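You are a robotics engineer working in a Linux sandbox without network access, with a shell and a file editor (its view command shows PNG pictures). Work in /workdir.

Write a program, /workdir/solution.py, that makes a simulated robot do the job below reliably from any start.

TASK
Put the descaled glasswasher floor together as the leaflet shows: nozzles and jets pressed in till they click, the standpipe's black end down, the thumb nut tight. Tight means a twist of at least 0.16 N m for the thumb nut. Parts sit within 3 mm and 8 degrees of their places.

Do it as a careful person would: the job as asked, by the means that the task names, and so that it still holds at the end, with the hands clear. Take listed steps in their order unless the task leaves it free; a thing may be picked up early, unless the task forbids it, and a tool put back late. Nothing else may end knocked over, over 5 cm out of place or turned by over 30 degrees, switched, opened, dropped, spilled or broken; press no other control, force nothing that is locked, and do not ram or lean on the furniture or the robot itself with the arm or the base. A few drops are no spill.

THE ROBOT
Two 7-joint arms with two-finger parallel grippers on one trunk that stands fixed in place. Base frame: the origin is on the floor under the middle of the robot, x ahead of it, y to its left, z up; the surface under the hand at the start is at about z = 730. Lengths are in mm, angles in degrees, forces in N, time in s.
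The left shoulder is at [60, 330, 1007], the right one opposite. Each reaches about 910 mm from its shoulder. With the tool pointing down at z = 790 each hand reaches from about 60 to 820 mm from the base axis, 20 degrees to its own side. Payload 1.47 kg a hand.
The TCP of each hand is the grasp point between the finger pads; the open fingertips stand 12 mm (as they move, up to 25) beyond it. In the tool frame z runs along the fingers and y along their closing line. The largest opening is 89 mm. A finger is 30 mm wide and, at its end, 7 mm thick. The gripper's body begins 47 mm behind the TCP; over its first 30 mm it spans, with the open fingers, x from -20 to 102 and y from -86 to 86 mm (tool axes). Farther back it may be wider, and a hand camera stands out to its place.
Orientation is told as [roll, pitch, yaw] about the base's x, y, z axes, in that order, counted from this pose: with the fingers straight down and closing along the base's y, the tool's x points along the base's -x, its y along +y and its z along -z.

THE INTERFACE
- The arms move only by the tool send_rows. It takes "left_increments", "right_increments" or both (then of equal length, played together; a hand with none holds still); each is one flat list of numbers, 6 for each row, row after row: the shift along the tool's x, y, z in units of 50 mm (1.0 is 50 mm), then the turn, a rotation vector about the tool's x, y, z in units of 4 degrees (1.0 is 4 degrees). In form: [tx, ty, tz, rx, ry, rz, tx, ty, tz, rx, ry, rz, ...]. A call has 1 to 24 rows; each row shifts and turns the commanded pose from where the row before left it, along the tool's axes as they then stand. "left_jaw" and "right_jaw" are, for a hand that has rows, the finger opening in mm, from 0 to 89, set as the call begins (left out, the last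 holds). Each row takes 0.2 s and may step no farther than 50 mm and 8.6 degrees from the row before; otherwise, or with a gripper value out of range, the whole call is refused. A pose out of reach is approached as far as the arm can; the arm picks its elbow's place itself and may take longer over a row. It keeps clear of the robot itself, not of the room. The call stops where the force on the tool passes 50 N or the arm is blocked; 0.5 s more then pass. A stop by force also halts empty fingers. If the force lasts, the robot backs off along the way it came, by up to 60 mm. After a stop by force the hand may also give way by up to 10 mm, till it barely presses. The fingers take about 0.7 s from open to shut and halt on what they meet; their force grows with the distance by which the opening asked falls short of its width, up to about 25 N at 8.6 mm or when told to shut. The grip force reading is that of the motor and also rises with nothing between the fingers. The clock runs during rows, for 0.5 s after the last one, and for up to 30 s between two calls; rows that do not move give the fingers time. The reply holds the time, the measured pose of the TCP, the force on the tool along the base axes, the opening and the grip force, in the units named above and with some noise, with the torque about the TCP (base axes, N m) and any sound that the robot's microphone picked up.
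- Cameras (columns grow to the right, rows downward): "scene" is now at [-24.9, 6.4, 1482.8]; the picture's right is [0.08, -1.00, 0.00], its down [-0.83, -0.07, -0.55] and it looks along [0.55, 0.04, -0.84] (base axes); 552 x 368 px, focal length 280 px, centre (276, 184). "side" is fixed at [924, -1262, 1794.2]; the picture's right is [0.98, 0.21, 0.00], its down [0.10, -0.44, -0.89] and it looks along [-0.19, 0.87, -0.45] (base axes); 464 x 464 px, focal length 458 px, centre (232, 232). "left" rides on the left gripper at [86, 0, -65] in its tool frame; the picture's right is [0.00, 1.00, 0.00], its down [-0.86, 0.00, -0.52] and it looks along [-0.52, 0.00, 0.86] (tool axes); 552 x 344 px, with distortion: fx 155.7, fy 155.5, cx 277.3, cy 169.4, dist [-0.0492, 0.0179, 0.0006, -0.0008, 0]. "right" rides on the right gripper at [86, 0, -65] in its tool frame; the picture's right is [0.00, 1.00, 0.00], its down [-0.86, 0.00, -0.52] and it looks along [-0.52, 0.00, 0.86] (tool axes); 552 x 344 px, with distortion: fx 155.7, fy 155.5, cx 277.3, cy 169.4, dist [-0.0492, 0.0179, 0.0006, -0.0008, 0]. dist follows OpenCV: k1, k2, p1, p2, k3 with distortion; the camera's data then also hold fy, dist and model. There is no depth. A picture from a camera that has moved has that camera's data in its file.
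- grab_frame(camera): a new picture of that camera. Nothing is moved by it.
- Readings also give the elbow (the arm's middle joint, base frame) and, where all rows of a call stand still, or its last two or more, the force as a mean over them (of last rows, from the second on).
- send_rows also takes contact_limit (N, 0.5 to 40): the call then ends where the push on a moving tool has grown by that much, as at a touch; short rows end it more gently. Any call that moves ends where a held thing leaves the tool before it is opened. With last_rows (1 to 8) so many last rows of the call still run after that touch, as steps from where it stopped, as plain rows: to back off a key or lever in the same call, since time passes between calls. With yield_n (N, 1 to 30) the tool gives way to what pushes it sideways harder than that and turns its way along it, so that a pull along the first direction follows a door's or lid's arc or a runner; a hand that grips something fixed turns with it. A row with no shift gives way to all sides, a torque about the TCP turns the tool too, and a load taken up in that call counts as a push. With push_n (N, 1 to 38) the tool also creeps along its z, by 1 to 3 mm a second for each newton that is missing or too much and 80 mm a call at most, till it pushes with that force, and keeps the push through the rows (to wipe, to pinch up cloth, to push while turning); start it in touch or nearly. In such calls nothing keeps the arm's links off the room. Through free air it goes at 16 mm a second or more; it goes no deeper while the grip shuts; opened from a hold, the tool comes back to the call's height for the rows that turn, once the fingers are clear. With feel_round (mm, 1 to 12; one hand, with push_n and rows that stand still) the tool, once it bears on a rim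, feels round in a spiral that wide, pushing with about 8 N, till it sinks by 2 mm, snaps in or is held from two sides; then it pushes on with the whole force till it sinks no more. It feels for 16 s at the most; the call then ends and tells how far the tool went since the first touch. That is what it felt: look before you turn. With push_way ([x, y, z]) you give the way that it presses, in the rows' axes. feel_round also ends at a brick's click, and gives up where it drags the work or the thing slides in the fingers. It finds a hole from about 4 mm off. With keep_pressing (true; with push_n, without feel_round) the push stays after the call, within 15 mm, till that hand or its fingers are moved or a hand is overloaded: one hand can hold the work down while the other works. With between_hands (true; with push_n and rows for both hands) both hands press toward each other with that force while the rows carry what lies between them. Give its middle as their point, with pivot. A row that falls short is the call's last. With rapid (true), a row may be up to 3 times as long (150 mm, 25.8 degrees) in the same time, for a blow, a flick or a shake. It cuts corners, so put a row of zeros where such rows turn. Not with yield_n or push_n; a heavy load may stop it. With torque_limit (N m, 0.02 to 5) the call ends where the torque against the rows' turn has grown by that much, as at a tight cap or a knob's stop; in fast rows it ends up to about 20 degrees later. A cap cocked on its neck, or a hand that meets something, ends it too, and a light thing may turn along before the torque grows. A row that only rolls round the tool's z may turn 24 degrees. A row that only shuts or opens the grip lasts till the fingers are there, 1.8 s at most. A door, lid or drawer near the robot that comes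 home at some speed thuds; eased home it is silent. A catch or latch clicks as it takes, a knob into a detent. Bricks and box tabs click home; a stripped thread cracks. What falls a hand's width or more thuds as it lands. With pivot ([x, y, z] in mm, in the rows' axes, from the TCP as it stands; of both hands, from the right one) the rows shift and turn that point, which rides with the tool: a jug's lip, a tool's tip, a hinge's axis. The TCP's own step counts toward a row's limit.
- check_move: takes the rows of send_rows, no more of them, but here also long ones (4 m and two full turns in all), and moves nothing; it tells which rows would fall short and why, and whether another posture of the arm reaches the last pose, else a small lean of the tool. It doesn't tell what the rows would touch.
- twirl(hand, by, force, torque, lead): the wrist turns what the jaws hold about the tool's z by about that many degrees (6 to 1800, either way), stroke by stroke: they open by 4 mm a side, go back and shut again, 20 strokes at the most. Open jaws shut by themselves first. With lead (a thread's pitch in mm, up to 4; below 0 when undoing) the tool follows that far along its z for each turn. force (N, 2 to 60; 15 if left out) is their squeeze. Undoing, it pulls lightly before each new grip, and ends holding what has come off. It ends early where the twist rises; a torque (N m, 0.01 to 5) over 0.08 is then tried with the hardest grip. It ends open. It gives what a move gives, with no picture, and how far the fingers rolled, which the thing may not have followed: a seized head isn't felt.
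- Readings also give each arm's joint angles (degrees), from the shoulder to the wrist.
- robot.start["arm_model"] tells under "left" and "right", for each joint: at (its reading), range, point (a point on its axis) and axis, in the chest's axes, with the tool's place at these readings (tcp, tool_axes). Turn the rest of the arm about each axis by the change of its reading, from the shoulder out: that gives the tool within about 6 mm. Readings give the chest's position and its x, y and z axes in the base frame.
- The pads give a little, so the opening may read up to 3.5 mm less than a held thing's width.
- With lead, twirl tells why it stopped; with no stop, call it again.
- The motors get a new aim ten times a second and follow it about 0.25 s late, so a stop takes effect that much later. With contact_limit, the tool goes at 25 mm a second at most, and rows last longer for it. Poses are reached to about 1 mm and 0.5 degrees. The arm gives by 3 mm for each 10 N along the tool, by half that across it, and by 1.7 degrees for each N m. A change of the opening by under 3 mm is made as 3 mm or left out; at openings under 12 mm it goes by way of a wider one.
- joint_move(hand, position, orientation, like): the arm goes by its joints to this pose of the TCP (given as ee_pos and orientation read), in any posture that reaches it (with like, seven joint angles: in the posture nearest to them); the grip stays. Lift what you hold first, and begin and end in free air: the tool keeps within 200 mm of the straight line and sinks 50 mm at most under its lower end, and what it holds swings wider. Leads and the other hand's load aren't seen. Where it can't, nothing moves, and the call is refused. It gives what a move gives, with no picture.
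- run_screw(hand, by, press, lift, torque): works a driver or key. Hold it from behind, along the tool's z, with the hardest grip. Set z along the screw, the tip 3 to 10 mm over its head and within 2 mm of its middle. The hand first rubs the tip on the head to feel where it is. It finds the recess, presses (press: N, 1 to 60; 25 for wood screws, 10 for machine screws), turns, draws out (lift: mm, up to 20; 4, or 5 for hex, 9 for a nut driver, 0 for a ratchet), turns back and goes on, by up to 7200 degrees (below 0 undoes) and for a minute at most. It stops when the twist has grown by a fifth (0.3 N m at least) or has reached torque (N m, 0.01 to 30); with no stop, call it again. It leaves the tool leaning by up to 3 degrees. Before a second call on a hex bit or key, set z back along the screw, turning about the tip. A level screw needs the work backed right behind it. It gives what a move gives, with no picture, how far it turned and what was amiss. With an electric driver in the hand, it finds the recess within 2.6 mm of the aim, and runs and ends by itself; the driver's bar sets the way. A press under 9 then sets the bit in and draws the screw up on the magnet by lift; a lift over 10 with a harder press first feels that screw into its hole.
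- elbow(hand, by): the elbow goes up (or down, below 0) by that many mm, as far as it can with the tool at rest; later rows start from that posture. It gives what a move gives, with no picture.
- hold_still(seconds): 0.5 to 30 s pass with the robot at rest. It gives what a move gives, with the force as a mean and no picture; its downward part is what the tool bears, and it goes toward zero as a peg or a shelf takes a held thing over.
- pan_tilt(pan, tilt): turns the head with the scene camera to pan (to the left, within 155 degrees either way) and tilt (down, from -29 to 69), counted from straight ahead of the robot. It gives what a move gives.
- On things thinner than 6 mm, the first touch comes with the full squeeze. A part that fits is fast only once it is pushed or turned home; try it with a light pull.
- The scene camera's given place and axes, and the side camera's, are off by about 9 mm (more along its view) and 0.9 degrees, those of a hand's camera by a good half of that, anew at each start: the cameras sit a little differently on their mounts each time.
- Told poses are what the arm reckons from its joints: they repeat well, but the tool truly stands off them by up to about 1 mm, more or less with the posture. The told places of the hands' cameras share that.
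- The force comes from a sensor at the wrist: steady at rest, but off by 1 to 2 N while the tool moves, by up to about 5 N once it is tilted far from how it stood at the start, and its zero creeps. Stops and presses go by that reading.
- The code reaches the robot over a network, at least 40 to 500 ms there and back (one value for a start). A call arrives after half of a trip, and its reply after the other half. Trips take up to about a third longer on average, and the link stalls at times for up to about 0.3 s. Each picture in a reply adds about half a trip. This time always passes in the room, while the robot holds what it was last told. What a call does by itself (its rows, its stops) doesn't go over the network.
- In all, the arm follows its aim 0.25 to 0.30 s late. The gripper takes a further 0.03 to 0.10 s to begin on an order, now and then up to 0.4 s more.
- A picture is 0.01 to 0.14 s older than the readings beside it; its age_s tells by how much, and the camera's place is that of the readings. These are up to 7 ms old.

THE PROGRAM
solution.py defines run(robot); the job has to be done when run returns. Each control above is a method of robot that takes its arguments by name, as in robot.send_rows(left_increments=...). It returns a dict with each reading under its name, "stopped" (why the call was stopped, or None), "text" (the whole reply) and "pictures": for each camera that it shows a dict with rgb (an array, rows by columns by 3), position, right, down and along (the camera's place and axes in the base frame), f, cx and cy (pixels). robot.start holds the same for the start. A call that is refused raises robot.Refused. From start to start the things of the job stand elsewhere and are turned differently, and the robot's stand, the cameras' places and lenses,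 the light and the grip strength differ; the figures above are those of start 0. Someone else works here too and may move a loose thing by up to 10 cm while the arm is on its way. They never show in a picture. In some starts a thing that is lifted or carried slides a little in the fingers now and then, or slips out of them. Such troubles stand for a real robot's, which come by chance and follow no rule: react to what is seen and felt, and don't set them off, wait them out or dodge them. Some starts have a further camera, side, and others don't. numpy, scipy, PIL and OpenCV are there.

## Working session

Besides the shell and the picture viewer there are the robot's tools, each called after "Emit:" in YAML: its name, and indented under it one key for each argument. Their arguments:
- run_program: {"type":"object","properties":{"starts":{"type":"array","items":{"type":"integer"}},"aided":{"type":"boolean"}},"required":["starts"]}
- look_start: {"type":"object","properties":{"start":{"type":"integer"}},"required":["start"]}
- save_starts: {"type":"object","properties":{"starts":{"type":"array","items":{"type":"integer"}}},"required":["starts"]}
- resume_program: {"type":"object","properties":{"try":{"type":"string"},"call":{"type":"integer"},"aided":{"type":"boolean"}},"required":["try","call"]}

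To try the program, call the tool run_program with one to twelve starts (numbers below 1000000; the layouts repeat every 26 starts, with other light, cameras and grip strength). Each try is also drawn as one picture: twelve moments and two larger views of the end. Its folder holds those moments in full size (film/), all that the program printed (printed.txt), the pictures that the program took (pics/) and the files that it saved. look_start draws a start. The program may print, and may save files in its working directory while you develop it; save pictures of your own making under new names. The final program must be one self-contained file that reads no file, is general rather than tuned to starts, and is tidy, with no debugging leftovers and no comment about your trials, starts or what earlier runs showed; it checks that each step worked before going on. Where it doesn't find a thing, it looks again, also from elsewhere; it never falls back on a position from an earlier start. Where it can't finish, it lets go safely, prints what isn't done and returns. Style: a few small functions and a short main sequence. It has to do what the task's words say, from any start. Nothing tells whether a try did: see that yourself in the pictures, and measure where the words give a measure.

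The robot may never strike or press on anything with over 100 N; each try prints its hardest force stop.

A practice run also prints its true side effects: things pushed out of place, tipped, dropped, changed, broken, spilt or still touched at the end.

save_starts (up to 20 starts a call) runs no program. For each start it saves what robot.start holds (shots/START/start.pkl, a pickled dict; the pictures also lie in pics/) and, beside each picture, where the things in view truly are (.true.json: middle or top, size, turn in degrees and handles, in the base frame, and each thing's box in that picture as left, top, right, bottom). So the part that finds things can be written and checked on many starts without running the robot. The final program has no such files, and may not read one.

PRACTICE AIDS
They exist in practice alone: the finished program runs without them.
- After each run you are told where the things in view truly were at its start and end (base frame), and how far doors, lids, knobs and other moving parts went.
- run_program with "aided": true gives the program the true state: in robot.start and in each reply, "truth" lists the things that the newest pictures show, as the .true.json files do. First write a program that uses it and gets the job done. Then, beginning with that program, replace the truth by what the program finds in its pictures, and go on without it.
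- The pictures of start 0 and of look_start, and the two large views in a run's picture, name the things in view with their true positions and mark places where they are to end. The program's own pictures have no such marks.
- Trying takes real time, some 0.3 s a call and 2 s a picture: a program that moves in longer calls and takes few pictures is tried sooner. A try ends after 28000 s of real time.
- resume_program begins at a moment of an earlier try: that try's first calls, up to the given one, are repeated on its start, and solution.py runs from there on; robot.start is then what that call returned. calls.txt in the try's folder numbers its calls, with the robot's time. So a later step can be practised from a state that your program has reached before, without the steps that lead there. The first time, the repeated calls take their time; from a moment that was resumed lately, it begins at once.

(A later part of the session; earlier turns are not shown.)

View /workdir/runs/036_start52/film.png

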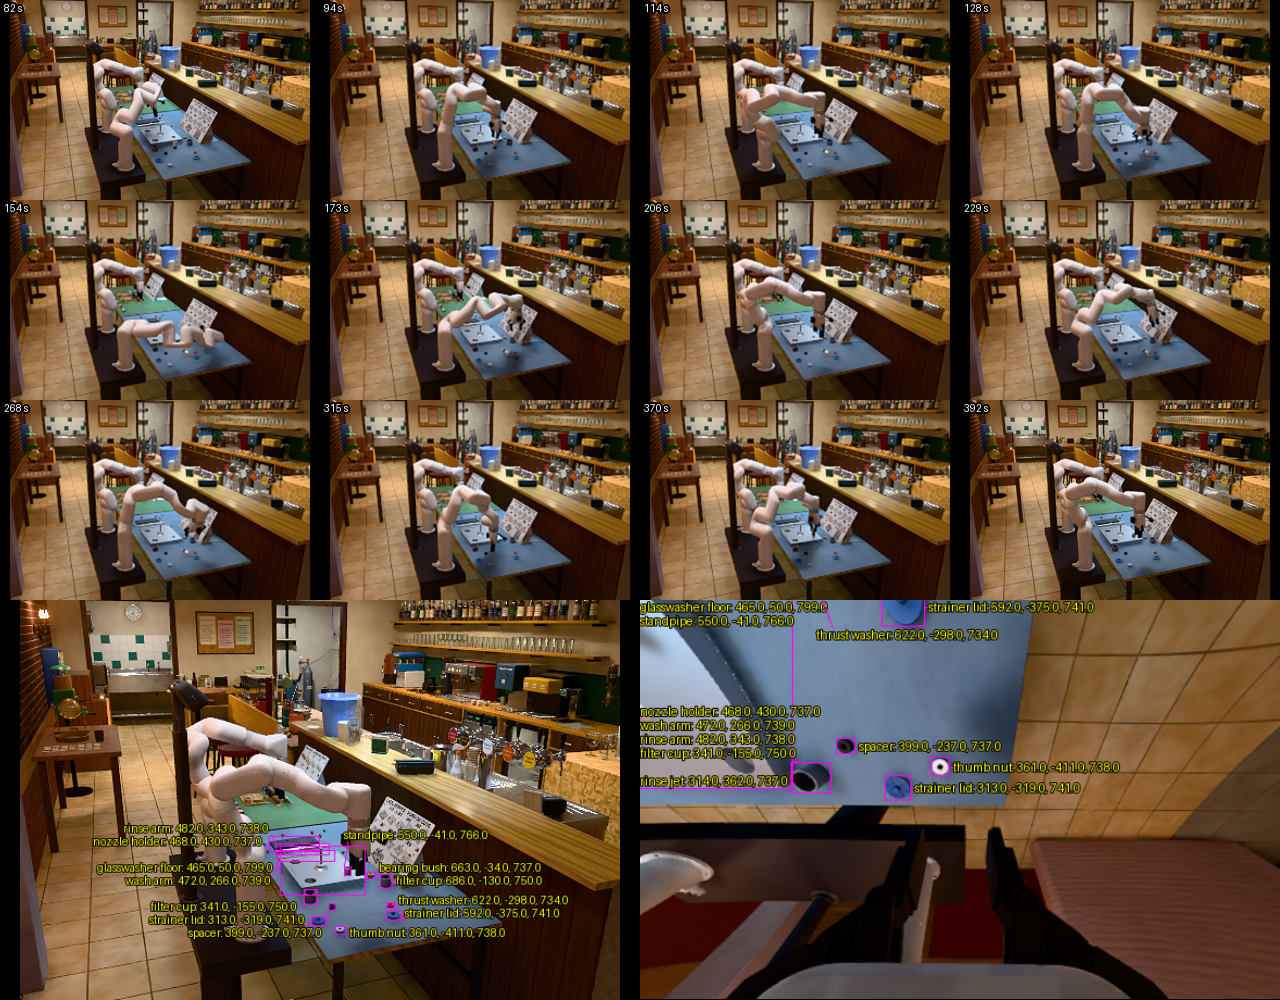

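```bash
cd /workdir/dev && cat build.sh && ./build.sh && wc -l ../solution.py && cat s/1_base.py s/2_see.py
```

```text
#!/bin/bash
# build.sh [extra file]: development build
cd /workdir/dev; cat s/[1-9]*.py $1 > ../solution.py
1357 ../solution.py
"""Puts the glasswasher floor together in the order of the leaflet.

Lengths are in mm and angles in degrees. A part's own frame has its origin in the middle of its bottom and z up its axis.
"""
from contextlib import suppress
from operator import itemgetter
from typing import NamedTuple

import cv2
import numpy as np
from scipy.optimize import least_squares
from scipy.spatial.transform import Rotation

TABLE, RACK, PLATE, SPINDLE = 730.0, 744.0, 765.0, 868.0
UP = np.array([0.0, 0.0, 1.0])
norm = np.linalg.norm
cheapest = itemgetter(0)    # options begin with their cost


class Kind(NamedTuple):
    name: str
    count: int
    profile: tuple      # (height, radius) from the bottom up
    colour: tuple       # log of red/green, blue/green and green, against the table
    seat: float         # height of its bottom when fitted
    grip: float         # the fingertips hold it this far above its bottom
    bore: float = 0
    bar: tuple = ()     # an arm's half width, thickness and holes' radius
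    holes: tuple = ()   # where these holes lie along the arm

    def width(self, height):
        return 2 * np.interp(height, *np.transpose(self.profile))


PIPE = Kind('standpipe', 1, ((0, 15), (58, 15)), (0.23, -0.18, 0.38), 737, 36, 11)
CUP = Kind('filter cup', 2, ((0, 24), (40, 24)), (0.18, -0.1, -0.1), 737, 30.5, 21)
LID = Kind('strainer lid', 2, ((0, 20), (7, 20), (7, 26), (11, 26), (11, 7), (23, 7)), (-0.5, 0.32, -0.35), 770, 13)
BUSH = Kind('bush', 1, ((0, 16), (15, 16)), (0.46, -1.35, -0.18), 785, 4, 5.5)
WASH = Kind('wash arm', 1, ((0, 22), (18, 22)), (0.15, -0.1, 0.25), 800, 4, 5.5, (15, 14, 4.45), (-115, -60, 60, 115))
NOZZLE = Kind('nozzle', 4, ((0, 3.3), (1.2, 4.4), (8, 4.4), (8, 9), (17, 9), (20, 5.4)), (1.3, 0, -1), 806, 10.3)
SPACER = Kind('spacer', 1, ((0, 13), (14, 13)), (0.18, 0.03, -1.15), 818, 3, 5.5)
RINSE = Kind('rinse arm', 1, ((0, 17), (17, 17)), (0.2, -0.15, 0.45), 832, 4, 5.5, (10, 13, 3.6), (-112, -55, 55, 112))
JET = Kind('jet', 4, ((0, 2.5), (1.2, 3.5), (8, 3.5), (8, 7), (17, 7), (20, 4.2)), (-0.68, -0.41, -0.31), 837, 10.9)
WASHER = Kind('washer', 1, ((0, 14.5), (8, 14.5)), (1.43, -0.14, -0.94), 849, 2, 5.5)
NUT = Kind('thumb nut', 1, ((0, 16), (16, 16)), (0.24, -0.16, 0.13), 857, 4, 5.2)
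KINDS = PIPE, CUP, LID, BUSH, WASH, NOZZLE, SPACER, RINSE, JET, WASHER, NUT
SMALL, CARRIER = {WASH: NOZZLE, RINSE: JET}, {NOZZLE: WASH, JET: RINSE}
CUP_HOLES, PIPE_HOLE = ((100, -85), (-100, -85)), (90, 85)


class Trouble(Exception):
    """A step that did not work."""


# ---------------------------------------------------------------- geometry

def wrap(angle, period=360):
    return (angle + period / 2) % period - period / 2


def unit(v):
    return v / norm(v, axis=-1, keepdims=True)


def way(heading):
    return np.array([np.cos(np.radians(heading)), np.sin(np.radians(heading)), 0.0])


def heading_of(v):
    return np.degrees(np.arctan2(v[1], v[0]))


def turned(vector):
    return Rotation.from_rotvec(vector, degrees=True).as_matrix()


def tool_axes(heading, lean=0.0):
    """Tool pointing down with its camera toward the heading, then leaning its tip that way."""
    return turned(heading * UP) @ np.diag([1.0, -1.0, -1.0]) @ turned([0, lean, 0])


def tool_angles(axes):
    """The tool's heading, and the rotation vector that tips it from straight down."""
    swing = np.array([axes[1, 2], -axes[0, 2], 0])
    swing *= np.degrees(np.arctan2(norm(swing), -axes[2, 2])) / (norm(swing) + 1e-12)
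    return heading_of(turned(-swing) @ axes[:, 0]), swing


def fingertip(opening):
    """How far the fingertips stand beyond the TCP."""
    return np.sqrt(55 ** 2 - (opening / 2 - 9) ** 2) - 30.15


def circle(centre, radius, n=24):
    """A curve is an array of rows [point, tangent]."""
    a = np.arange(n) * 2 * np.pi / n
    out = np.column_stack([np.cos(a), np.sin(a), 0 * a])
    return np.stack([centre + radius * out, np.cross(UP, out)], 1)


def segment(a, b, step):
    a, b = np.array(a, float), np.array(b, float)
    n = int(norm(b - a) / step) + 1
    t = (np.arange(n)[:, None] + 0.5) / n
    return np.stack([a + t * (b - a), 0 * t + (b - a) / norm(b - a)], 1)


def rectangle(x, y, z, step=10):
    corners = [[-x, -y, z], [x, -y, z], [x, y, z], [-x, y, z], [-x, -y, z]]
    return np.vstack([segment(a, b, step) for a, b in zip(corners, corners[1:])])


def moved(curve, origin, frame):
    return curve @ frame.T + [origin, [0, 0, 0]]


def placed(curve, x, y, heading):
    return moved(curve, [x, y, 0], turned(heading * UP))


def outline(kind, eye, filled=()):
    """The edges that a part shows to a point, all in its own frame. Some holes of an arm may be filled."""
    z, r = np.array(kind.profile, float).T
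    curves = [circle([0, 0, h], radius, int(10 + 1.5 * radius)) for h, radius in kind.profile]
    for (a, radius), (b, above) in zip(kind.profile, kind.profile[1:]):
        if b - a > 3 and radius == above and norm(eye[:2]) > radius:
            for side in (1, -1):
                out = radius * way(heading_of(eye) + side * np.degrees(np.arccos(radius / norm(eye[:2]))))
                curves.append(segment(out + a * UP, out + b * UP, 3))
    curve = np.vstack(curves)
    rays = unit(eye - curve[:, 0])
    probes = curve[:, None, 0] + np.array([-30, -15, -8, -4, -2, -0.7, 0.7, 2, 4, 8, 15, 30])[:, None] * rays[:, None]
    hidden = (norm(probes[..., :2], axis=2) < np.interp(probes[..., 2], z, r, 0, 0) - 0.1).any(1)
    top = z[-1] * (eye[2] > 0)
    curves = [curve[~hidden & (curve[:, 0, 2] != top)], curve[curve[:, 0, 2] == top]]
    if kind.bore:
        curves.append(circle([0, 0, top], kind.bore, int(10 + 1.5 * kind.bore)))
    if kind.bar:
        half, thick, bore = kind.bar
        low = rectangle(135, half, 0)
        bar = np.vstack([rectangle(135, half, thick), low[np.sum((eye - low[:, 0]) * np.cross(low[:, 1], UP), 1) > 20]])
        curves = curves[1:] + [bar[abs(bar[:, 0, 0]) > r[0] + 4]]
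        for x in kind.holes:
            foot = np.array([x, 0, thick - 8])
            head = outline(SMALL[kind], eye - foot)[::2] + [foot, [0, 0, 0]]
            curves.append(head[head[:, 0, 2] >= thick] if x in filled else circle([x, 0, thick], bore, 14))
    return np.vstack(curves)


class Part:
    """A part at rest on a level: upright (tilt 0), lying with its top toward the heading (90) or upside down (180)."""

    def __init__(self, kind, x, y, heading=0.0, tilt=0, level=TABLE):
        self.kind, self.x, self.y, self.heading, self.tilt, self.level = kind, x, y, heading, tilt, level
        self.length, self.radius = np.max(kind.profile, 0)
        self.frame = turned(heading * UP) @ turned([0, tilt, 0])
        self.middle = np.array([x, y, level + (self.radius if tilt == 90 else self.length / 2)])
        self.origin = self.middle - self.length / 2 * self.frame[:, 2]
        self.round = tilt != 90 and not kind.bar

    def at(self, x, y, heading):
        return Part(self.kind, x, y, heading, self.tilt, self.level)

    def blocks(self):
        """Level outlines with everything of the part under them."""
        top = 2 * self.middle[2] - self.level
        if self.tilt == 90:
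            shapes = [rectangle(self.length / 2, self.radius, top, 2)]
        else:
            shapes = [circle([0, 0, top], self.radius)]
        if self.kind.bar:
            shapes.append(rectangle(135, self.kind.bar[0], self.level + self.kind.bar[1], 4))
        return [placed(shape, self.x, self.y, self.heading) for shape in shapes]


FLOOR = np.vstack([rectangle(150, 140, PLATE), circle([0, 0, PLATE], 31.8), circle([*PIPE_HOLE, PLATE], 15.3),
                   *[circle([*hole, PLATE], 24.6) for hole in CUP_HOLES]])


# ---------------------------------------------------------------- pictures

# A hand's eye: the camera's shift and turn on its mount, how far bright things bloom, and the arm's offset from its readings.
SHIFT, TURN, BLOOM, OFFSET = slice(0, 3), slice(3, 6), 6, slice(7, 9)


class View:
    """A picture of a hand's camera, with the gripper masked out."""

    def __init__(self, picture, hand, opening):
        self.hand, self.opening = hand, opening
        self.rgb = cv2.GaussianBlur(picture['rgb'].astype(np.float32), (0, 0), 0.6)
        self.focal = np.array([picture['f'], picture.get('fy', picture['f'])])
        self.middle = np.array([picture['cx'], picture['cy']])
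        self.dist = picture.get('dist', np.zeros(5))
        self.told = np.array(picture['position'], float)
        self.told_axes = np.column_stack([picture[k] for k in ('right', 'down', 'along')])
        self.axes = self.told_axes @ hand.mount_axes.T
        self.mask_gripper()
        table = self.rgb[(self.free > 0) & (self.rgb[..., 2] > np.maximum(self.rgb[..., 0] + 12, self.rgb[..., 1]))]
        tones = np.log((self.rgb + 8) / ((np.median(table, 0) if len(table) else 120) + 8))
        self.tones = np.float32(tones @ [[1, 0, 0], [-1, -1, 1], [0, 1, 0]])

    def mask_gripper(self):
        self.free = np.ones(self.rgb.shape[:2], np.float32)
        self.free[-80:] = 0
        for side in (1, -1):
            for low, high, thick in ((0, 19, 7), (19, 40, 13), (40, 70, 45)):
                corners = [[x, side * (self.opening / 2 + y), fingertip(self.opening) - z]
                           for x in (-15, 15) for y in (0, thick) for z in (low, high)]
                self.hide(self.tcp() + corners @ self.axes.T)

    def hide(self, points):
        hull = cv2.convexHull(np.round(self.pixel(points)).astype(np.int32))
        cv2.fillConvexPoly(self.free, hull, 0)
        cv2.polylines(self.free, [hull], True, 0, 4)

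    def tcp(self):
        return self.told + [*self.hand.eye[OFFSET], 0] - self.axes @ self.hand.mount

    def camera(self):
        """The camera's true place and axes."""
        eye = self.hand.eye
        return self.told + [*eye[OFFSET], 0] + self.told_axes @ eye[SHIFT], self.told_axes @ turned(eye[TURN])

    def pixel(self, points):
        place, axes = self.camera()
        d = (points - place) @ axes
        depth = np.maximum(d[..., 2], 0.35 * norm(d, axis=-1))
        x, y = d[..., 0] / depth, d[..., 1] / depth
        k1, k2, p1, p2, k3 = self.dist
        r2 = x * x + y * y
        gain = 1 + r2 * (k1 + r2 * (k2 + r2 * k3)) + 2 * (p1 * y + p2 * x)
        return np.stack([x * gain + p2 * r2, y * gain + p1 * r2], -1) * self.focal + self.middle

    @staticmethod
    def read(image, pixels):
        values = cv2.remap(image, np.float32(pixels).reshape(-1, pixels.shape[-2], 2), None, cv2.INTER_LINEAR)
        return values.reshape(pixels.shape[:-1] + image.shape[2:])

    def normals(self, curve):
        pixels = self.pixel(curve[:, 0])
        along = self.pixel(curve[:, 0] + 0.1 * curve[:, 1]) - pixels
        along /= norm(along, axis=1, keepdims=True) + 1e-9
        return pixels, along[:, ::-1] * [1, -1]

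    def contrast(self, curve):
        """How much the picture changes across a curve, from 0 to 1."""
        pixels, normals = self.normals(curve)
        seen = self.read(self.free, pixels) > 0.99
        change = norm(self.read(self.rgb, pixels + normals) - self.read(self.rgb, pixels - normals), axis=1)
        return np.sum(np.minimum(change / 30, 1)[seen]) / max(seen.sum(), 0.3 * len(seen))

    def edges(self, curve, reach):
        """For each point of a curve: the nearest strong edge, its normal to the dark side and its weight (nan if hidden)."""
        pixels, normals = self.normals(curve)
        steps = np.arange(-reach - 0.75, reach + 0.8, 0.25)
        across = pixels[:, None] + steps[:, None] * normals[:, None]
        aside = normals[:, None, ::-1] * [0.7, -0.7]
        colours = sum(self.read(self.rgb, across + k * aside) for k in (-1, 0, 1)) / 3
        change, steps = colours[:, 4:] - colours[:, :-4], steps[3:-3]
        slope = norm(change, axis=2)
        a, b, c = slope[:, :-2], slope[:, 1:-1], slope[:, 2:]
        peaks = b * ((b >= a) & (b > c)) * np.exp(-0.5 * (steps / reach) ** 2)
        best = np.arange(len(curve)), peaks.argmax(1)
        shift = steps[best[1]] + 0.125 * np.clip((a - c)[best] / np.minimum((a - 2 * b + c)[best], -1e-6), -1, 1)
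        weights = np.where(self.read(self.free, across).min(1) > 0.99, np.clip((peaks[best] - 2) / 12, 0, 1), np.nan)
        darker = np.where(change[:, 1:-1][best].sum(1) < 0, 1, -1)
        return pixels + shift[:, None] * normals, darker[:, None] * normals, weights


def fit(views, model, start, slack, reaches=(3, 2, 1.5)):
    """Fits a shape to the edges seen; model(view, values) gives that view's curve as a function of the values.

    Gives the values and, for each view, the share of the curve that was found."""
    values = start = np.array(start, float)
    for reach in reaches:
        shapes = [model(view, values) for view in views]
        found = [view.edges(shape(values), reach) for view, shape in zip(views, shapes)]
        weights = np.nan_to_num(np.concatenate([weight for _, _, weight in found]))

        def misses(v):
            return [np.sum((view.pixel(shape(v)[:, 0]) - pixels) * normals, 1) + view.hand.eye[BLOOM]
                    for view, shape, (pixels, normals, _) in zip(views, shapes, found)]

        def errors(step):
            return np.r_[weights * np.concatenate(misses(values + step)), 0.3 * (values + step - start) / slack]

        values = values + least_squares(errors, 0 * values, loss='cauchy', f_scale=0.2 * reach, max_nfev=12).x
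    return values, np.array([np.nansum(weight * (abs(miss) < 0.7)) / max(np.isfinite(weight).sum(), 0.3 * len(weight))
                             for miss, (_, _, weight) in zip(misses(values), found)])


def fit_part(views, kind, pose, start, slack, reaches=(3, 1.5, 1.5), filled=(), focus=None):
    """Fits pose(values) -> (origin, frame) of a part. Blur lets small parts look a little thinner or thicker."""
    length, radius = np.max(kind.profile, 0)

    def model(view, values):
        origin, frame = pose(values[:-1])
        curve = outline(kind, frame.T @ (view.camera()[0] - origin), filled)
        if focus is not None:
            curve = np.vstack([curve] + 5 * [curve[abs(curve[:, 0, 0] - focus) < 26]])
        swell = (curve - length / 2 * UP) * [[0 if kind.bar else 1 / max(radius, 10)], [0]]
        return lambda v: moved(curve + v[-1] * swell, *pose(v[:-1]))

    values, found = fit(views, model, [*start, -0.1], np.r_[slack, 0.5], reaches)
    return values[:-1], found


def fit_floor(views, floor, reaches=(3, 2, 1.5)):
    return fit(views, lambda view, _: lambda v: placed(FLOOR, *v), floor, np.array([3, 3, 1]), reaches)


def calibrate(views, hands, floor):
    """Fits the plate's place together with each hand's eye."""
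    def model(view, _):
        def shape(v):
            view.hand.eye = v[3:].reshape(2, 9)[hands.index(view.hand)]
            return placed(FLOOR, *v[:3])
        return shape

    slack = np.r_[20, 20, 10, [3, 3, 6, 0.4, 0.4, 0.4, 0.3, 0.5, 0.5] * 2]
    fits = [fit(views, model, np.r_[floor + a * UP, np.zeros(18)], slack, np.geomspace(22, 1.3, 14)) for a in (0, 90, 180, 270)]
    values, found = max(fits, key=lambda result: result[1].sum())
    print('CAL', values, found, np.array([r[1].mean() for r in fits]))  # dbg
    if found.min() < 0.55:
        raise Trouble('the floor plate was not found')
    hands[0].eye, hands[1].eye = values[3:].reshape(2, 9)
    return values[:3]


# ---------------------------------------------------------------- the table from above

CELL = 2.0
GRID = np.stack(np.meshgrid(np.arange(200, 1060, CELL), np.arange(-750, 750, CELL), indexing='ij'), -1)


def cells(points):
    return np.clip(np.round((points[..., :2] - GRID[0, 0]) / CELL), 0, np.array(GRID.shape[:2]) - 1).astype(np.int32)


def disc(radius):
    size = int(radius / CELL)
    return np.uint8(norm(np.mgrid[-size:size + 1, -size:size + 1], axis=0) * CELL <= radius)


def relief(blocks):
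    """A map of heights."""
    heights = np.zeros(GRID.shape[:2], np.float32)
    for block in sorted(blocks, key=lambda block: block[0, 0, 2]):
        cv2.fillConvexPoly(heights, cv2.convexHull(cells(block[:, 0])[:, ::-1].copy()), block[0, 0, 2])
    return heights


def from_above(views, z):
    """The level z as all views show it together: its colours, and its edges by their doubled angle."""
    points = np.dstack([GRID, np.full(GRID.shape[:2], z)])[::4, ::4]
    total = np.zeros(GRID.shape[:2] + (6,), np.float32)
    for view in views:
        rays = unit(points - view.told)
        coarse = np.dstack([view.pixel(points), rays[..., 2] ** 4 * (rays @ view.told_axes[:, 2] > 0.4)])
        fine = view.read(np.float32(coarse), np.mgrid[:GRID.shape[1], :GRID.shape[0]].T / 4)
        weight = view.read(view.free, fine[..., :2]) * fine[..., 2]
        colours = view.read(view.tones, fine[..., :2])
        dx, dy = np.gradient(colours * np.float32([0.8, 0.8, 1.7]), axis=(0, 1))
        edges = np.sum((dx + 1j * dy) ** 2, 2)
        edges /= abs(edges) + 0.01
        total += weight[..., None] * np.dstack([colours, edges.real, edges.imag, np.ones_like(weight)])
    colours = np.where(total[..., 5:] > 0.01, total[..., :3] / (total[..., 5:] + 1e-9), 9)
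    return colours, total[..., 3:5] / (total[..., 5:] + 0.02)


def likeness(colours, colour):
    return np.exp(-0.5 * np.sum(((colours - colour) / (np.array([0.2, 0.2, 0.5]) + 0.25 * np.abs(colour))) ** 2, -1))


def gathered(image, curve, weights=1.0):
    """For each cell: the mean of the image along the curve, placed there."""
    offsets = np.round(curve[:, 0, :2] / CELL).astype(int)
    size = abs(offsets).max(0)
    stencil = np.zeros(2 * size + 1)
    np.add.at(stencil, tuple((offsets + size).T), weights / len(curve))
    return cv2.filter2D(np.float32(image), -1, stencil, borderType=cv2.BORDER_CONSTANT)


def search(level, rim, face, colour, headings=(0,)):
    """For each cell: how well a thing with that rim and coloured face shows there, and at which heading."""
    colours, edges = level
    alike = likeness(colours, colour)
    best, angle = np.zeros((2,) + GRID.shape[:2])
    for heading in headings:
        curve = placed(rim, 0, 0, heading)
        across = -(curve[:, 1, 0] + 1j * curve[:, 1, 1]) ** 2
        score = gathered(edges[..., 0], curve, across.real) + gathered(edges[..., 1], curve, across.imag)
        score *= gathered(alike, placed(face, 0, 0, heading))
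        best, angle = np.maximum(best, score), np.where(score > best, heading, angle)
    return np.array([best, angle])


def peak(scores, angles, allowed=1):
    cell = np.unravel_index((scores * allowed).argmax(), scores.shape)
    return (scores * allowed)[cell], np.r_[GRID[cell], angles[cell]]


def find_table(views):
    colours, _ = from_above(views, TABLE)
    blue = cv2.morphologyEx(np.uint8(norm(colours[..., :2], axis=2) < 0.2) * (colours[..., 2] > -1), cv2.MORPH_OPEN, disc(6))
    patches = cv2.findContours(blue, cv2.RETR_EXTERNAL, cv2.CHAIN_APPROX_SIMPLE)[0]
    patches = [patch for patch in patches if cv2.contourArea(patch) * CELL ** 2 > 150 ** 2]
    if not patches:
        raise Trouble('the table was not found')
    return cv2.fillConvexPoly(0 * blue, cv2.convexHull(np.vstack(patches)), 1)


def find_floor(views, headings):
    colours, edges = from_above(views, PLATE)
    level = colours, cv2.GaussianBlur(edges, (0, 0), 1.5)
    return peak(*search(level, FLOOR, rectangle(130, 50, 0), (0.15, -0.1, 0.3), headings))[1]


def find_leaflet(views, free, floor):
    """The leaflet that stands behind the work, as steps that rise from the foot of its front."""
    foot, face = segment([0, -210, 0], [0, 210, 0], 4), segment([9, -210, 0], [9, 210, 0], 4)
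    colours, edges = from_above(views, TABLE + 2)
    level = colours, cv2.GaussianBlur(edges, (0, 0), 1)
    score, place = peak(*search(level, foot, face, (0.45, -0.35, 0.15), np.arange(-40, 40, 1.5)), free * (GRID[..., 0] > floor[0]))
    print('LEAF', place, round(score, 2))  # dbg
    if score < 0.05:
        raise Trouble('the leaflet was not found')
    return [placed(rectangle(97 * (1 - k / 20), 215, TABLE + 13.3 * (k + 1), 4) + [[97, 0, 0], [0, 0, 0]], *place) for k in range(20)]


def find_rack(views, free):
    rim = rectangle(115, 45, RACK, 4)
    edges = np.vstack([rim] + [circle([x, y, 0], 4.5, 10) for x in (-90, -30, 30, 90) for y in (-25, 25)])
    score, place = peak(*search(from_above(views, RACK), edges, rectangle(100, 10, 0), (0.08, -0.02, -0.3), range(0, 180, 2)), free)
    print('RACK', place, round(score, 2))  # dbg
    return [placed(rim, *place)] if score > 0.15 else []


def part_scores(views, kind, tilt, level):
    length, radius = np.max(kind.profile, 0)
    if tilt:    # the standpipe on its side, which is white but for its lower third
        rim = np.vstack([rectangle(length / 2, radius, 0, 3), segment([-11, -radius, 0], [-11, radius, 0], 2)])
        return search(from_above(views, level + radius), rim, segment([-8, 0, 0], [24, 0, 0], 2), kind.colour, range(0, 360, 6))
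    if kind.bar:
        rim = np.vstack([rectangle(135, kind.bar[0], 0, 5), circle([0, 0, 0], radius), circle([0, 0, 0], kind.bore, 12)])
        face = rectangle(130, kind.bar[0] - 5, 0)
        return search(from_above(views, level + kind.bar[1]), rim, face, kind.colour, np.arange(0, 180, 1.5))
    if kind in CARRIER:
        rim, face = circle([0, 0, 0], radius), circle([0, 0, 0], radius / 2)
        return search(from_above(views, level + (13 if kind is NOZZLE else 8)), rim, face, kind.colour)
    top, inner = (11, 7) if kind is LID else (length, kind.bore)
    rim = np.vstack([circle([0, 0, 0], r, int(2 * r) + 6) for r in (radius, inner)])
    return search(from_above(views, level + top), rim, circle([0, 0, 0], (radius + inner) / 2), kind.colour)


def find_parts(views, kinds, levels, fallen, trust):
    """Finds one part for each entry of kinds, the clearest first. Kinds that fell are sought above the table, too."""
    scores = {(kind, tilt, level): part_scores(views, kind, tilt, level) * room
              for kind in set(kinds) for tilt in ((0, 90) if kind is PIPE else (0,))
              for level, room in levels.items() if level == TABLE or kind in fallen}
    scores = {key: found * (found[0] > 0.08) for key, found in scores.items()}
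    kinds, parts, free = list(kinds), [], trust
    while kinds:
        key = max((key for key in scores if key[0] in kinds), key=lambda key: peak(*scores[key], free)[0] * (2 if key[0].bar else 1))
        score, place = peak(*scores[key], free)
        if not score:
            break
        kinds.remove(key[0])
        parts.append(Part(key[0], *place, *key[1:]))
        free = free * (cv2.dilate(relief(parts[-1].blocks()), disc(6)) == 0)
        parts[-1].score = score  # dbg
    for part in parts: part.second = max(peak(*scores[key], free)[0] for key in scores if key[0] is part.kind)  # dbg
    return parts


# ---------------------------------------------------------------- parts from close by

def shadow(view, part, corner, size):
    """The share of each pixel of a patch that a part covers."""
    rings = view.pixel(np.array([moved(circle([0, 0, h], r, 16), part.origin, part.frame)[:, 0] for h, r in part.kind.profile]))
    rings = np.round((rings - corner + 0.5) * 4 - 0.5).astype(np.int32)
    image = np.zeros((4 * size, 4 * size), np.float32)
    for a, b in zip(rings, rings[1:]):
        cv2.fillConvexPoly(image, cv2.convexHull(np.vstack([a, b])), 1)
    return cv2.GaussianBlur(cv2.resize(image, (size, size), interpolation=cv2.INTER_AREA), (0, 0), 1)


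def fit_patch(view, part, size=64):
    """Fits a nozzle or jet to its coloured patch: standing, upside down, and lying in eight ways. Gives (misfit, part) for each."""
    corner, channel = np.round(view.pixel(part.middle)).astype(int) - size // 2, 0 if part.kind is NOZZLE else 1
    pixels = corner + np.mgrid[:size, :size].T
    rgb, free = view.read(view.rgb, pixels), view.read(view.free, pixels)
    tint = cv2.morphologyEx(rgb[..., channel] - np.delete(rgb, channel, 2).max(2), cv2.MORPH_TOPHAT, disc(28))
    full = max(np.percentile(tint[size // 3:-size // 3, size // 3:-size // 3], 93), 15)
    seen = np.clip(2 * tint / full - 0.3, 0, 1)

    def miss(place, tilt):
        return ((shadow(view, Part(part.kind, *place, tilt, part.level), corner, size) - seen) * free).ravel()

    fits = []
    for tilt, heading in [(0, 0), (180, 0)] + [(90, a) for a in range(0, 360, 45)]:
        place = np.array([part.x, part.y, heading], float)
        for _ in range(7):
            slopes = np.column_stack([(miss(place + d, tilt) - miss(place - d, tilt)) / 2 for d in np.diag([1, 1, 8.0])])
            place -= np.linalg.solve(slopes.T @ slopes + 0.1 * np.eye(3), slopes.T @ miss(place, tilt)) * [1, 1, 8]
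        fits.append((np.sum(miss(place, tilt) ** 2), Part(part.kind, *place, tilt, part.level)))
    return fits


def refine(view, part, reaches):
    """Fits a resting part to the edges. Gives it with the share of its outline that shows."""
    def pose(v):
        return part.at(*v).origin, part.at(*v).frame

    place, found = fit_part([view], part.kind, pose, [part.x, part.y, part.heading], [3, 3, 0.01 if part.round else 8], reaches)
    return part.at(*place), found[0]


def shows_bore(view, part):
    """The head of a nozzle or jet has a dark bore; its stem has none."""
    part, _ = refine(view, part, (2, 1.5))
    middle, ring = (view.read(view.rgb.max(2), view.pixel(circle(part.origin + part.length * UP, radius, 16)[:, 0]))
                    for radius in (np.linspace(0, 1.4, 16)[:, None], part.radius / 2))
    print('  BORE', round(float(middle.min() / np.median(ring)), 2))  # dbg
    return middle.min() < 0.88 * np.median(ring)


def locate(views, part):
    """Measures how a loose part rests; the last view has to show it there."""
    if part.kind in CARRIER:
        fits = [fit_patch(view, part) for view in views]
        best = np.sum([[misfit for misfit, _ in each] for each in fits], 0).argmin()
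        print('  REST', np.sum([[misfit for misfit, _ in each] for each in fits], 0).round())  # dbg
        if best < 2:
            best = 0 if shows_bore(views[0], fits[0][0][1]) else 1
        part = fits[-1][best][1]
    part, found = refine(views[-1], part, (2, 1.5) if part.kind in CARRIER else (5, 3, 1.5))
    print('  LOCATE', part.kind.name, part.tilt, np.array([part.x, part.y, part.heading]), np.array([found]), part.level)  # dbg
    if found < 0.35:
        raise Trouble(f'the {part.kind.name} is not where it was')
    return part


def measure_arm(view, arm, filled, focus=None):
    """An arm on the spindle turns freely and may stay tipped a little."""
    def pose(v):
        frame = turned(v[2] * UP) @ turned([0, v[3], 0])
        return np.array([v[0], v[1], arm.level + 9 + 0.25 * abs(v[3])]) - 9 * frame[:, 2], frame

    curve, fits = outline(arm.kind, arm.frame.T @ (view.told - arm.origin), filled), []
    for tip in (0, -2.5, 2.5):
        start = max(([arm.x, arm.y, arm.heading + a, tip] for a in np.arange(-25, 25, 0.5)),
                    key=lambda v: view.contrast(moved(curve, *pose(v))))
        fits.append(fit_part([view], arm.kind, pose, start, [0.7, 0.7, 5, 1.5], (2, 1.5, 1.5), filled, focus))
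    values, found = max(fits, key=lambda result: result[1][0] - 0.01 * abs(result[0][3]))
    print('  ARM', values, found, [(round(float(v[3]), 1), round(float(f[0]), 2)) for v, f in fits])  # dbg
    if found[0] < 0.2:
        raise Trouble(f'the {arm.kind.name} does not show on the spindle')
    return arm.at(*values[:3])
```

```bash
cd /workdir/dev && cat s/3_move.py
```

```text
# ---------------------------------------------------------------- the hands

class Hand:
    """One arm. It keeps track of the commanded pose, on which all rows build."""

    def __init__(self, robot, side):
        self.robot, self.side, self.sign = robot, side, 1 if side == 'left' else -1
        self.shoulder = np.array([60, 330 * self.sign, 1007.0])
        self.home = np.array([400, 450 * self.sign, 1000.0])
        self.eye, self.grip, self.fallen, self.shunned = np.zeros(9), None, {}, []
        self.aim = self.home, tool_axes(0)
        self.reset_posture()
        self.read(robot.hold_still(seconds=0.5))
        picture = robot.grab_frame(camera=side)['pictures'][side]
        self.mount = self.seen_axes.T @ (picture['position'] - self.seen)
        self.mount_axes = self.seen_axes.T @ np.column_stack([picture[k] for k in ('right', 'down', 'along')])

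    def read(self, reply, anew=True):
        self.reply = reply
        self.seen = np.add(reply[self.side + '_ee_pos'], [*self.eye[OFFSET], 0])
        angles = Rotation.from_euler('xyz', reply[self.side + '_orientation'], degrees=True)
        self.seen_axes = angles.as_matrix() @ np.diag([-1.0, 1.0, -1.0])
        self.force = np.array(reply[self.side + '_contact_force'], float)
        self.opening, self.joints = reply[self.side + '_opening'], reply[self.side + '_joint angles']
        if anew:
            self.at, self.axes, self.count = self.seen, self.seen_axes, 1
        elif norm(self.force) < 1.5:
            self.count = min(self.count + 1, 8)
            self.at = self.at + (self.seen - self.at) / self.count
            self.axes = self.axes @ turned(Rotation.from_matrix(self.axes.T @ self.seen_axes).as_rotvec(degrees=True) / self.count)
        trace(self)  # dbg

    def reset_posture(self):
        with suppress(self.robot.Refused):
            self.read(self.robot.joint_move(hand=self.side, position=self.home.tolist(), orientation=[0, 0, 180],
                                            like=[-19, -22, 0, 133, 0, 68, -19]))

    def look(self):
        self.follow([(self.at, self.axes)] * 2)
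        view = View(self.robot.grab_frame(camera=self.side)['pictures'][self.side], self, self.opening)
        keep(view)  # dbg
        return view

    def follow(self, poses, jaw=None, **options):
        """Plays a list of (place, axes) as rows. Gives False where a touch that was asked for ended them."""
        self.aim = poses[-1]
        if jaw is not None:
            options[self.side + '_jaw'] = float(np.clip(jaw, 0, 89))
        for first in range(0, len(poses), 24):
            rows = []
            for at, axes in poses[first:first + 24]:
                rows += [*self.axes.T @ (at - self.at) / 50, *Rotation.from_matrix(self.axes.T @ axes).as_rotvec(degrees=True) / 4]
                self.at, self.axes = at, axes
            reply = self.robot.send_rows(**{self.side + '_increments': [float(x) for x in rows]}, **options)
            ended = reply['stopped'] or ('out of reach' in reply['text'] and 'out of reach')
            self.read(reply, anew=ended or 'push_n' in options)
            if self.grip and self.opening < self.grip.width - 4.5:
                kind = self.grip.kind
                self.fallen[kind], self.grip = self.grip.where(), None
                raise Trouble(f'the {kind.name} slipped out of the fingers')
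            if ended and not {'contact_limit', 'push_n'} & set(options):
                raise Trouble(ended)
            if ended:
                return False
        return True

    def path(self, at, axes, step=45, start=None, longer=0):
        """A straight way, turning so that the camera never passes between the hand and the shoulder."""
        ends = []
        for place, (heading, swing) in ((self.at if start is None else start, tool_angles(self.axes)), (at, tool_angles(axes))):
            azimuth = heading_of(place - self.shoulder)
            ends.append(np.r_[place, azimuth + wrap(heading - azimuth), swing])
        change = ends[1] - ends[0]
        n = int(max((norm(change[:3]) + longer) / step, norm(change[3:]) / 7)) + 1
        return [(q[:3], turned(q[4:]) @ tool_axes(q[3])) for q in np.linspace(*ends, n + 1)[1:]]

    def go(self, at, axes=None, step=45, **options):
        return self.follow(self.path(np.array(at, float), self.axes if axes is None else axes, step), **options)

    def jaw(self, opening):
        self.follow([(self.at, self.axes)] * 2, jaw=opening)

    def release(self, gap=12):
        self.grip = None
        self.jaw(self.opening + gap)

    def strain(self, at, axes):
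        """What poses cost the arm; no end of it where they are out of reach."""
        tool = axes[..., 2]
        flange = at - 247 * tool - self.shoulder
        wrist = flange - 76 * unit(flange - np.vecdot(flange, tool)[..., None] * tool)
        stretch, outward = norm(wrist, axis=-1), unit(wrist * [1, 1, 0])
        dip = 13 + np.degrees(np.arccos(np.minimum(stretch / 702 + 49 / stretch, 1)) - np.arcsin(wrist[..., 2] / stretch))
        bend = 90 - dip - 60 * np.vecdot(tool, outward) + 30 * abs(np.vecdot(tool, np.cross(UP, outward)))
        twist = abs(wrap(heading_of(axes[..., 0].T) - heading_of(flange.T)))
        beyond = (stretch - 600) / 20, (300 - stretch) / 70, (20 - bend) / 6, (-self.sign * at[..., 1] - 100) / 120, twist / 110
        cost = np.sum(np.maximum(beyond, 0) ** 2, 0)
        for place, frame in self.shunned:
            cost = cost + 12 * ((norm(at - place, axis=-1) < 25) & (np.sum(axes * frame, (-2, -1)) > 2.95))
        return np.where((stretch > 644) | (stretch < 150) | (twist > 155), np.inf, cost)

    def within_reach(self, at, axes):
        """The place, drawn toward the shoulder as far as it takes to reach it."""
        places = at - np.arange(0, 60, 2)[:, None] * way(heading_of(at - self.shoulder))
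        return places[np.isfinite(self.strain(places, np.array(30 * [axes]))).argmax()]


def gripper_points(opening):
    """Points all over the gripper's underside, in the tool's frame."""
    fingers = [[x, side * (opening / 2 + y), fingertip(opening) - z] for side in (1, -1) for x in (-15, -7.5, 0, 7.5, 15)
               for y, z in ((0, 0), (7, 0), (12, 8), (13, 19), (14, 35), (20, 42), (27, 48), (35, 54), (42, 58))]
    palm = [[x, y, -47] for x in range(-20, 103, 10) for y in range(-40, 41, 10) if x <= 20 or abs(y) <= 30]
    wrist = [circle([0, 0, -z], radius, 30)[:, 0] for z, radius in ((75, 50), (110, 55), (150, 65), (200, 90), (247, 125))]
    return np.vstack([fingers, palm, *wrist])


class Room:
    """The heights of all that is in the way, with several margins."""

    def __init__(self, blocks):
        heights = np.maximum(relief(blocks), TABLE - 20)
        self.maps = np.array([cv2.dilate(heights, disc(margin)) + margin / 2 for margin in (2, 4, 8, 14)])

    def crowding(self, points):
        i, j = np.moveaxis(cells(points), -1, 0)
        return np.tensordot([20, 2, 0.6, 0.2], np.sqrt((points[..., 2] < self.maps[:, i, j]).sum(-1)), 1)

    def cost(self, hand, at, axes, points):
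        return hand.strain(at, axes) + self.crowding(at[..., None, :] + points @ np.swapaxes(axes, -1, -2))


class Grip:
    """How a part sits in a hand. The pads close on the vertical through a point, their lowest corner level with it."""

    def __init__(self, hand, part, point, width, heading, lean, aside=0):
        self.hand, self.kind, self.tilt, self.width, self.lean = hand, part.kind, part.tilt, width, lean
        axes = tool_axes(heading, lean)
        toward_corner = max(lean / 3, min(lean, 10) * (part.kind in CARRIER))
        at = point + (15 - toward_corner) * np.sin(np.radians(lean)) * UP - axes @ [aside - toward_corner, 0, fingertip(width)]
        self.origin, self.frame = axes.T @ (part.origin - at), axes.T @ part.frame

    @classmethod
    def upright(cls, hand, kind, lean):
        part = Part(kind, 0, 0)
        return cls(hand, part, part.origin + kind.grip * UP, kind.width(kind.grip + 1), 0, lean)

    def pose(self, origin, frame):
        """The tool's pose that puts the part there."""
        axes = frame @ self.frame.T
        return origin - axes @ self.origin, axes

    def cost(self, room, origin, frame, top, gap=12):
        """The cost of holding the part there, and of bringing its bottom down from the height top."""
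        at, axes = self.pose(origin, frame)
        return room.cost(self.hand, at, axes, gripper_points(self.width + gap)) + self.hand.strain(at + (top - origin[2]) * UP, axes)

    def points(self):
        part = Part(self.kind, 0, 0, level=0)
        rims = np.vstack(part.blocks())[:, 0]
        return self.origin + np.vstack([rims, rims * [1, 1, 0], [[0, 0, 0]]]) @ self.frame.T

    def where(self):
        return self.hand.seen + self.hand.seen_axes @ self.origin

    def go(self, origin, frame, **options):
        return self.hand.go(*self.pose(origin, frame), **options)

    def measure(self):
        """Looks where the part sits between the pads. Gives the view, with the part masked out."""
        view = self.hand.look()

        def pose(v):
            return view.tcp() + view.axes @ (self.origin + self.frame[:, :2] @ v), view.axes @ self.frame

        shift, found = fit_part([view], self.kind, pose, [0, 0], [5, 1])
        print('  HELD', self.kind.name, shift, found)  # dbg
        self.origin = self.origin + self.frame[:, :2] @ shift
        view.hide(view.tcp() + self.points() @ view.axes.T)
        return view


# ---------------------------------------------------------------- the workplace

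class Bench:
    """What is known of the table and all on it."""

    def __init__(self, robot):
        self.left, self.right = self.hands = [Hand(robot, side) for side in ('left', 'right')]
        self.floor = self.table = None
        self.calibrated, self.rounds, self.trust = False, 0, np.float32(GRID[..., 0] < 970)
        self.others, self.loose, self.fitted, self.angles = [], [], [], {}

    def site(self, kind, spot=(0, 0)):
        """A part in its place: spot is given on the plate or, for nozzles and jets, on their arm."""
        heading = self.angles.get(CARRIER.get(kind, kind), self.floor[2])
        x, y, _ = self.floor + turned(heading * UP) @ [*spot, 0]
        return Part(kind, x, y, heading, level=kind.seat)

    def open_spots(self, kind):
        spots = {PIPE: [PIPE_HOLE], CUP: CUP_HOLES, LID: CUP_HOLES}.get(kind, [(0, 0)])
        if kind in CARRIER:
            spots = [(x, 0) for x in CARRIER[kind].holes]
        return [spot for spot in spots if (kind, spot) not in self.fitted]

    def missing(self):
        return [kind for kind in KINDS for _ in self.open_spots(kind)]

    def fallen(self):
        """Where parts that are still missing have left the fingers."""
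        return {kind: place for hand in self.hands for kind, place in hand.fallen.items() if self.open_spots(kind)}

    def spindle(self):
        return np.r_[self.floor[:2], SPINDLE]

    def floor_blocks(self, without=()):
        if self.floor is None:
            return []
        shapes = rectangle(150, 140, PLATE, 4), circle([0, 0, 785], 30), circle([0, 0, SPINDLE], 5)
        parts = [self.site(*entry) for entry in self.fitted if entry[0] not in without]
        return [placed(shape, *self.floor) for shape in shapes] + [block for part in parts for block in part.blocks()]

    def blocks(self, without=()):
        loose = [block for part in self.loose if part not in without for block in part.blocks()]
        return self.floor_blocks(without) + self.others + loose

    def free(self, blocks, margin=0):
        return cv2.dilate(self.table, disc(10)) * (cv2.dilate(relief(blocks), disc(margin)) == 0)

    def travel(self, hand, at, axes, jaw=None, alone=True):
        """Moves a hand up, across and down, by the lowest way that is clear."""
        other = self.right if hand is self.left else self.left
        if alone:
            self.park(other)
            if hand.joints[5] < 0 and not hand.grip:    # a wrist that is bent the other way shortens the reach
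                self.park(hand)
        room = Room(self.blocks())
        points = np.vstack([gripper_points(hand.opening), gripper_points(jaw or hand.opening)] + ([hand.grip.points()] if hand.grip else []))
        rises = range(0, 300, 25)
        for up, down, back in sorted(((a, b, c) for a in rises for b in rises for c in (0, 80, 160)), key=lambda r: r @ np.array([1, 1, 2])):
            start, end = hand.within_reach(hand.at + up * UP, hand.axes), at + down * UP
            if up and room.cost(hand, start, hand.axes, points) > 50:
                continue
            poses = [(start, hand.axes)] + hand.path(end, axes, 45, start, 3.2 * back)
            places, frames = (np.array(x) for x in zip(*poses))
            places[:, 0] -= back * np.sin(np.linspace(0, np.pi, len(poses)))
            swept = places[:, None] + points @ np.swapaxes(frames, 1, 2)
            if np.isfinite(hand.strain(places[1:], frames[1:]).sum()) and not room.crowding(np.linspace(swept[:-1], swept[1:], 4)).any():
                break
        else:
            raise Trouble('there is no clear way')
        print('  WAY', up, down, back)  # dbg
        if up:
            hand.follow([(hand.at + 15 * UP, hand.axes)] + hand.path(start, hand.axes, start=hand.at + 15 * UP))
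        hand.follow(list(zip(places, frames))[1:], jaw=jaw)
        if down:
            hand.go(at)

    def park(self, hand):
        if norm(hand.at - hand.home) > 20:
            self.travel(hand, hand.home, tool_axes(0), alone=False)
        if (abs(hand.joints[2]) > 15 or hand.joints[5] < 0) and not hand.grip:
            hand.reset_posture()

    def look_at(self, point, distance, hands=None, turn=0):
        """Looks down at a point, the camera turned aside from the arm's direction by about that much."""
        room, points, options = Room(self.blocks()), gripper_points(70), []
        for hand in hands or self.hands:
            azimuth = heading_of(point - hand.shoulder)
            for off, lean, slant in ((a, b, c) for a in range(-135, 136, 15) for b in (0, 15, 30, 45) for c in (10, 20, 32)):
                axes = tool_axes(azimuth + turn + off, lean)
                at = point - axes @ (distance * turned([0, -slant, 0])[:, 2] + hand.mount)
                cost = room.cost(hand, at, axes, points) + 3 * room.crowding(at - 10 * UP + points @ axes.T)
                options.append((cost + abs(off) / 15 + abs(slant - lean - 15) / 15 + norm(at - hand.at) / 400, hand, at, axes))
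        cost, hand, at, axes = min(options, key=cheapest)
        if cost > 40:
            raise Trouble('there is no place to look from')
        self.travel(hand, at, axes, jaw=70)
        return hand.look()

    def read_arm(self, view, kind, focus=None):
        filled = [spot[0] for small, spot in self.fitted if small is SMALL[kind]]
        arm = measure_arm(view, self.site(kind), filled, focus)
        self.angles[kind] = arm.heading
        return arm

    def overview(self):
        views = []
        for hand in self.hands:
            self.park(hand)
        for hand in self.hands:
            for y, lean in ((500, 0), (410, 30), (130, 30)):
                hand.go([530 - 30 * (self.rounds % 3), hand.sign * y, 955], tool_axes(-90 * hand.sign, lean), jaw=89)
                views.append(hand.look())
            hand.go(hand.home, tool_axes(0))
        self.rounds += 1
        return views

    def meet(self):
        """Finds the plate and the leaflet roughly, then measures the plate and the cameras from close by."""
        views = self.overview()
        self.table, self.floor = find_table(views), find_floor(views, range(0, 180, 3))
        self.others = find_leaflet(views, self.free(self.floor_blocks(), 4), self.floor)
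        middle = np.r_[self.floor[:2], PLATE]
        close = [self.look_at(middle + [0, aside, 0], 210 + 30 * (self.rounds % 4), [hand], turn) for hand in self.hands
                 for aside, turn in ((130, 70), (-130, 70), (-130, -70), (130, -70))]
        before, self.floor = self.floor, calibrate(close, self.hands, find_floor(close, range(0, 180, 3)))
        for hand in self.hands:
            hand.read(hand.reply)
        if norm(self.floor[:2] - before[:2]) > 15:
            views = self.overview()
        self.take_stock(views + close)
        self.calibrated = True

    def survey(self, extra):
        """Looks the table over again, and from so many places more."""
        views = self.overview()
        floor, found = fit_floor(views, find_floor(views, self.floor[2] + np.arange(-30, 31, 3)), (4, 2, 1.5))
        print('REFLOOR', floor - self.floor, found)  # dbg
        if norm(floor - self.floor) > 2:
            self.angles = {kind: angle + floor[2] - self.floor[2] for kind, angle in self.angles.items()}
            self.floor = floor
        for place in self.fallen().values():
            views += [self.look_at(np.r_[place[:2], TABLE + 20], 230, turn=turn) for turn in (70, -70)]
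        for angle in np.arange(extra) * 137.5:
            views.append(self.look_at(np.r_[self.floor[:2], TABLE] + way(angle) * [150, 350, 0], 260, turn=60 * np.sin(angle)))
        self.take_stock(views)

    def take_stock(self, views):
        for view in views:
            view.mask_gripper()
        self.table = find_table(views)
        self.others = find_leaflet(views, self.free(self.floor_blocks()), self.floor)
        self.others += find_rack(views, self.free(self.floor_blocks() + self.others))
        blocks = self.floor_blocks() + self.others
        levels = {level: cv2.erode(np.uint8(relief(blocks) == level), disc(4)) for level in (RACK, PLATE)}
        self.loose = find_parts(views, self.missing(), {TABLE: self.free(blocks), **levels}, self.fallen(), self.trust)
        stock(self)  # dbg
```

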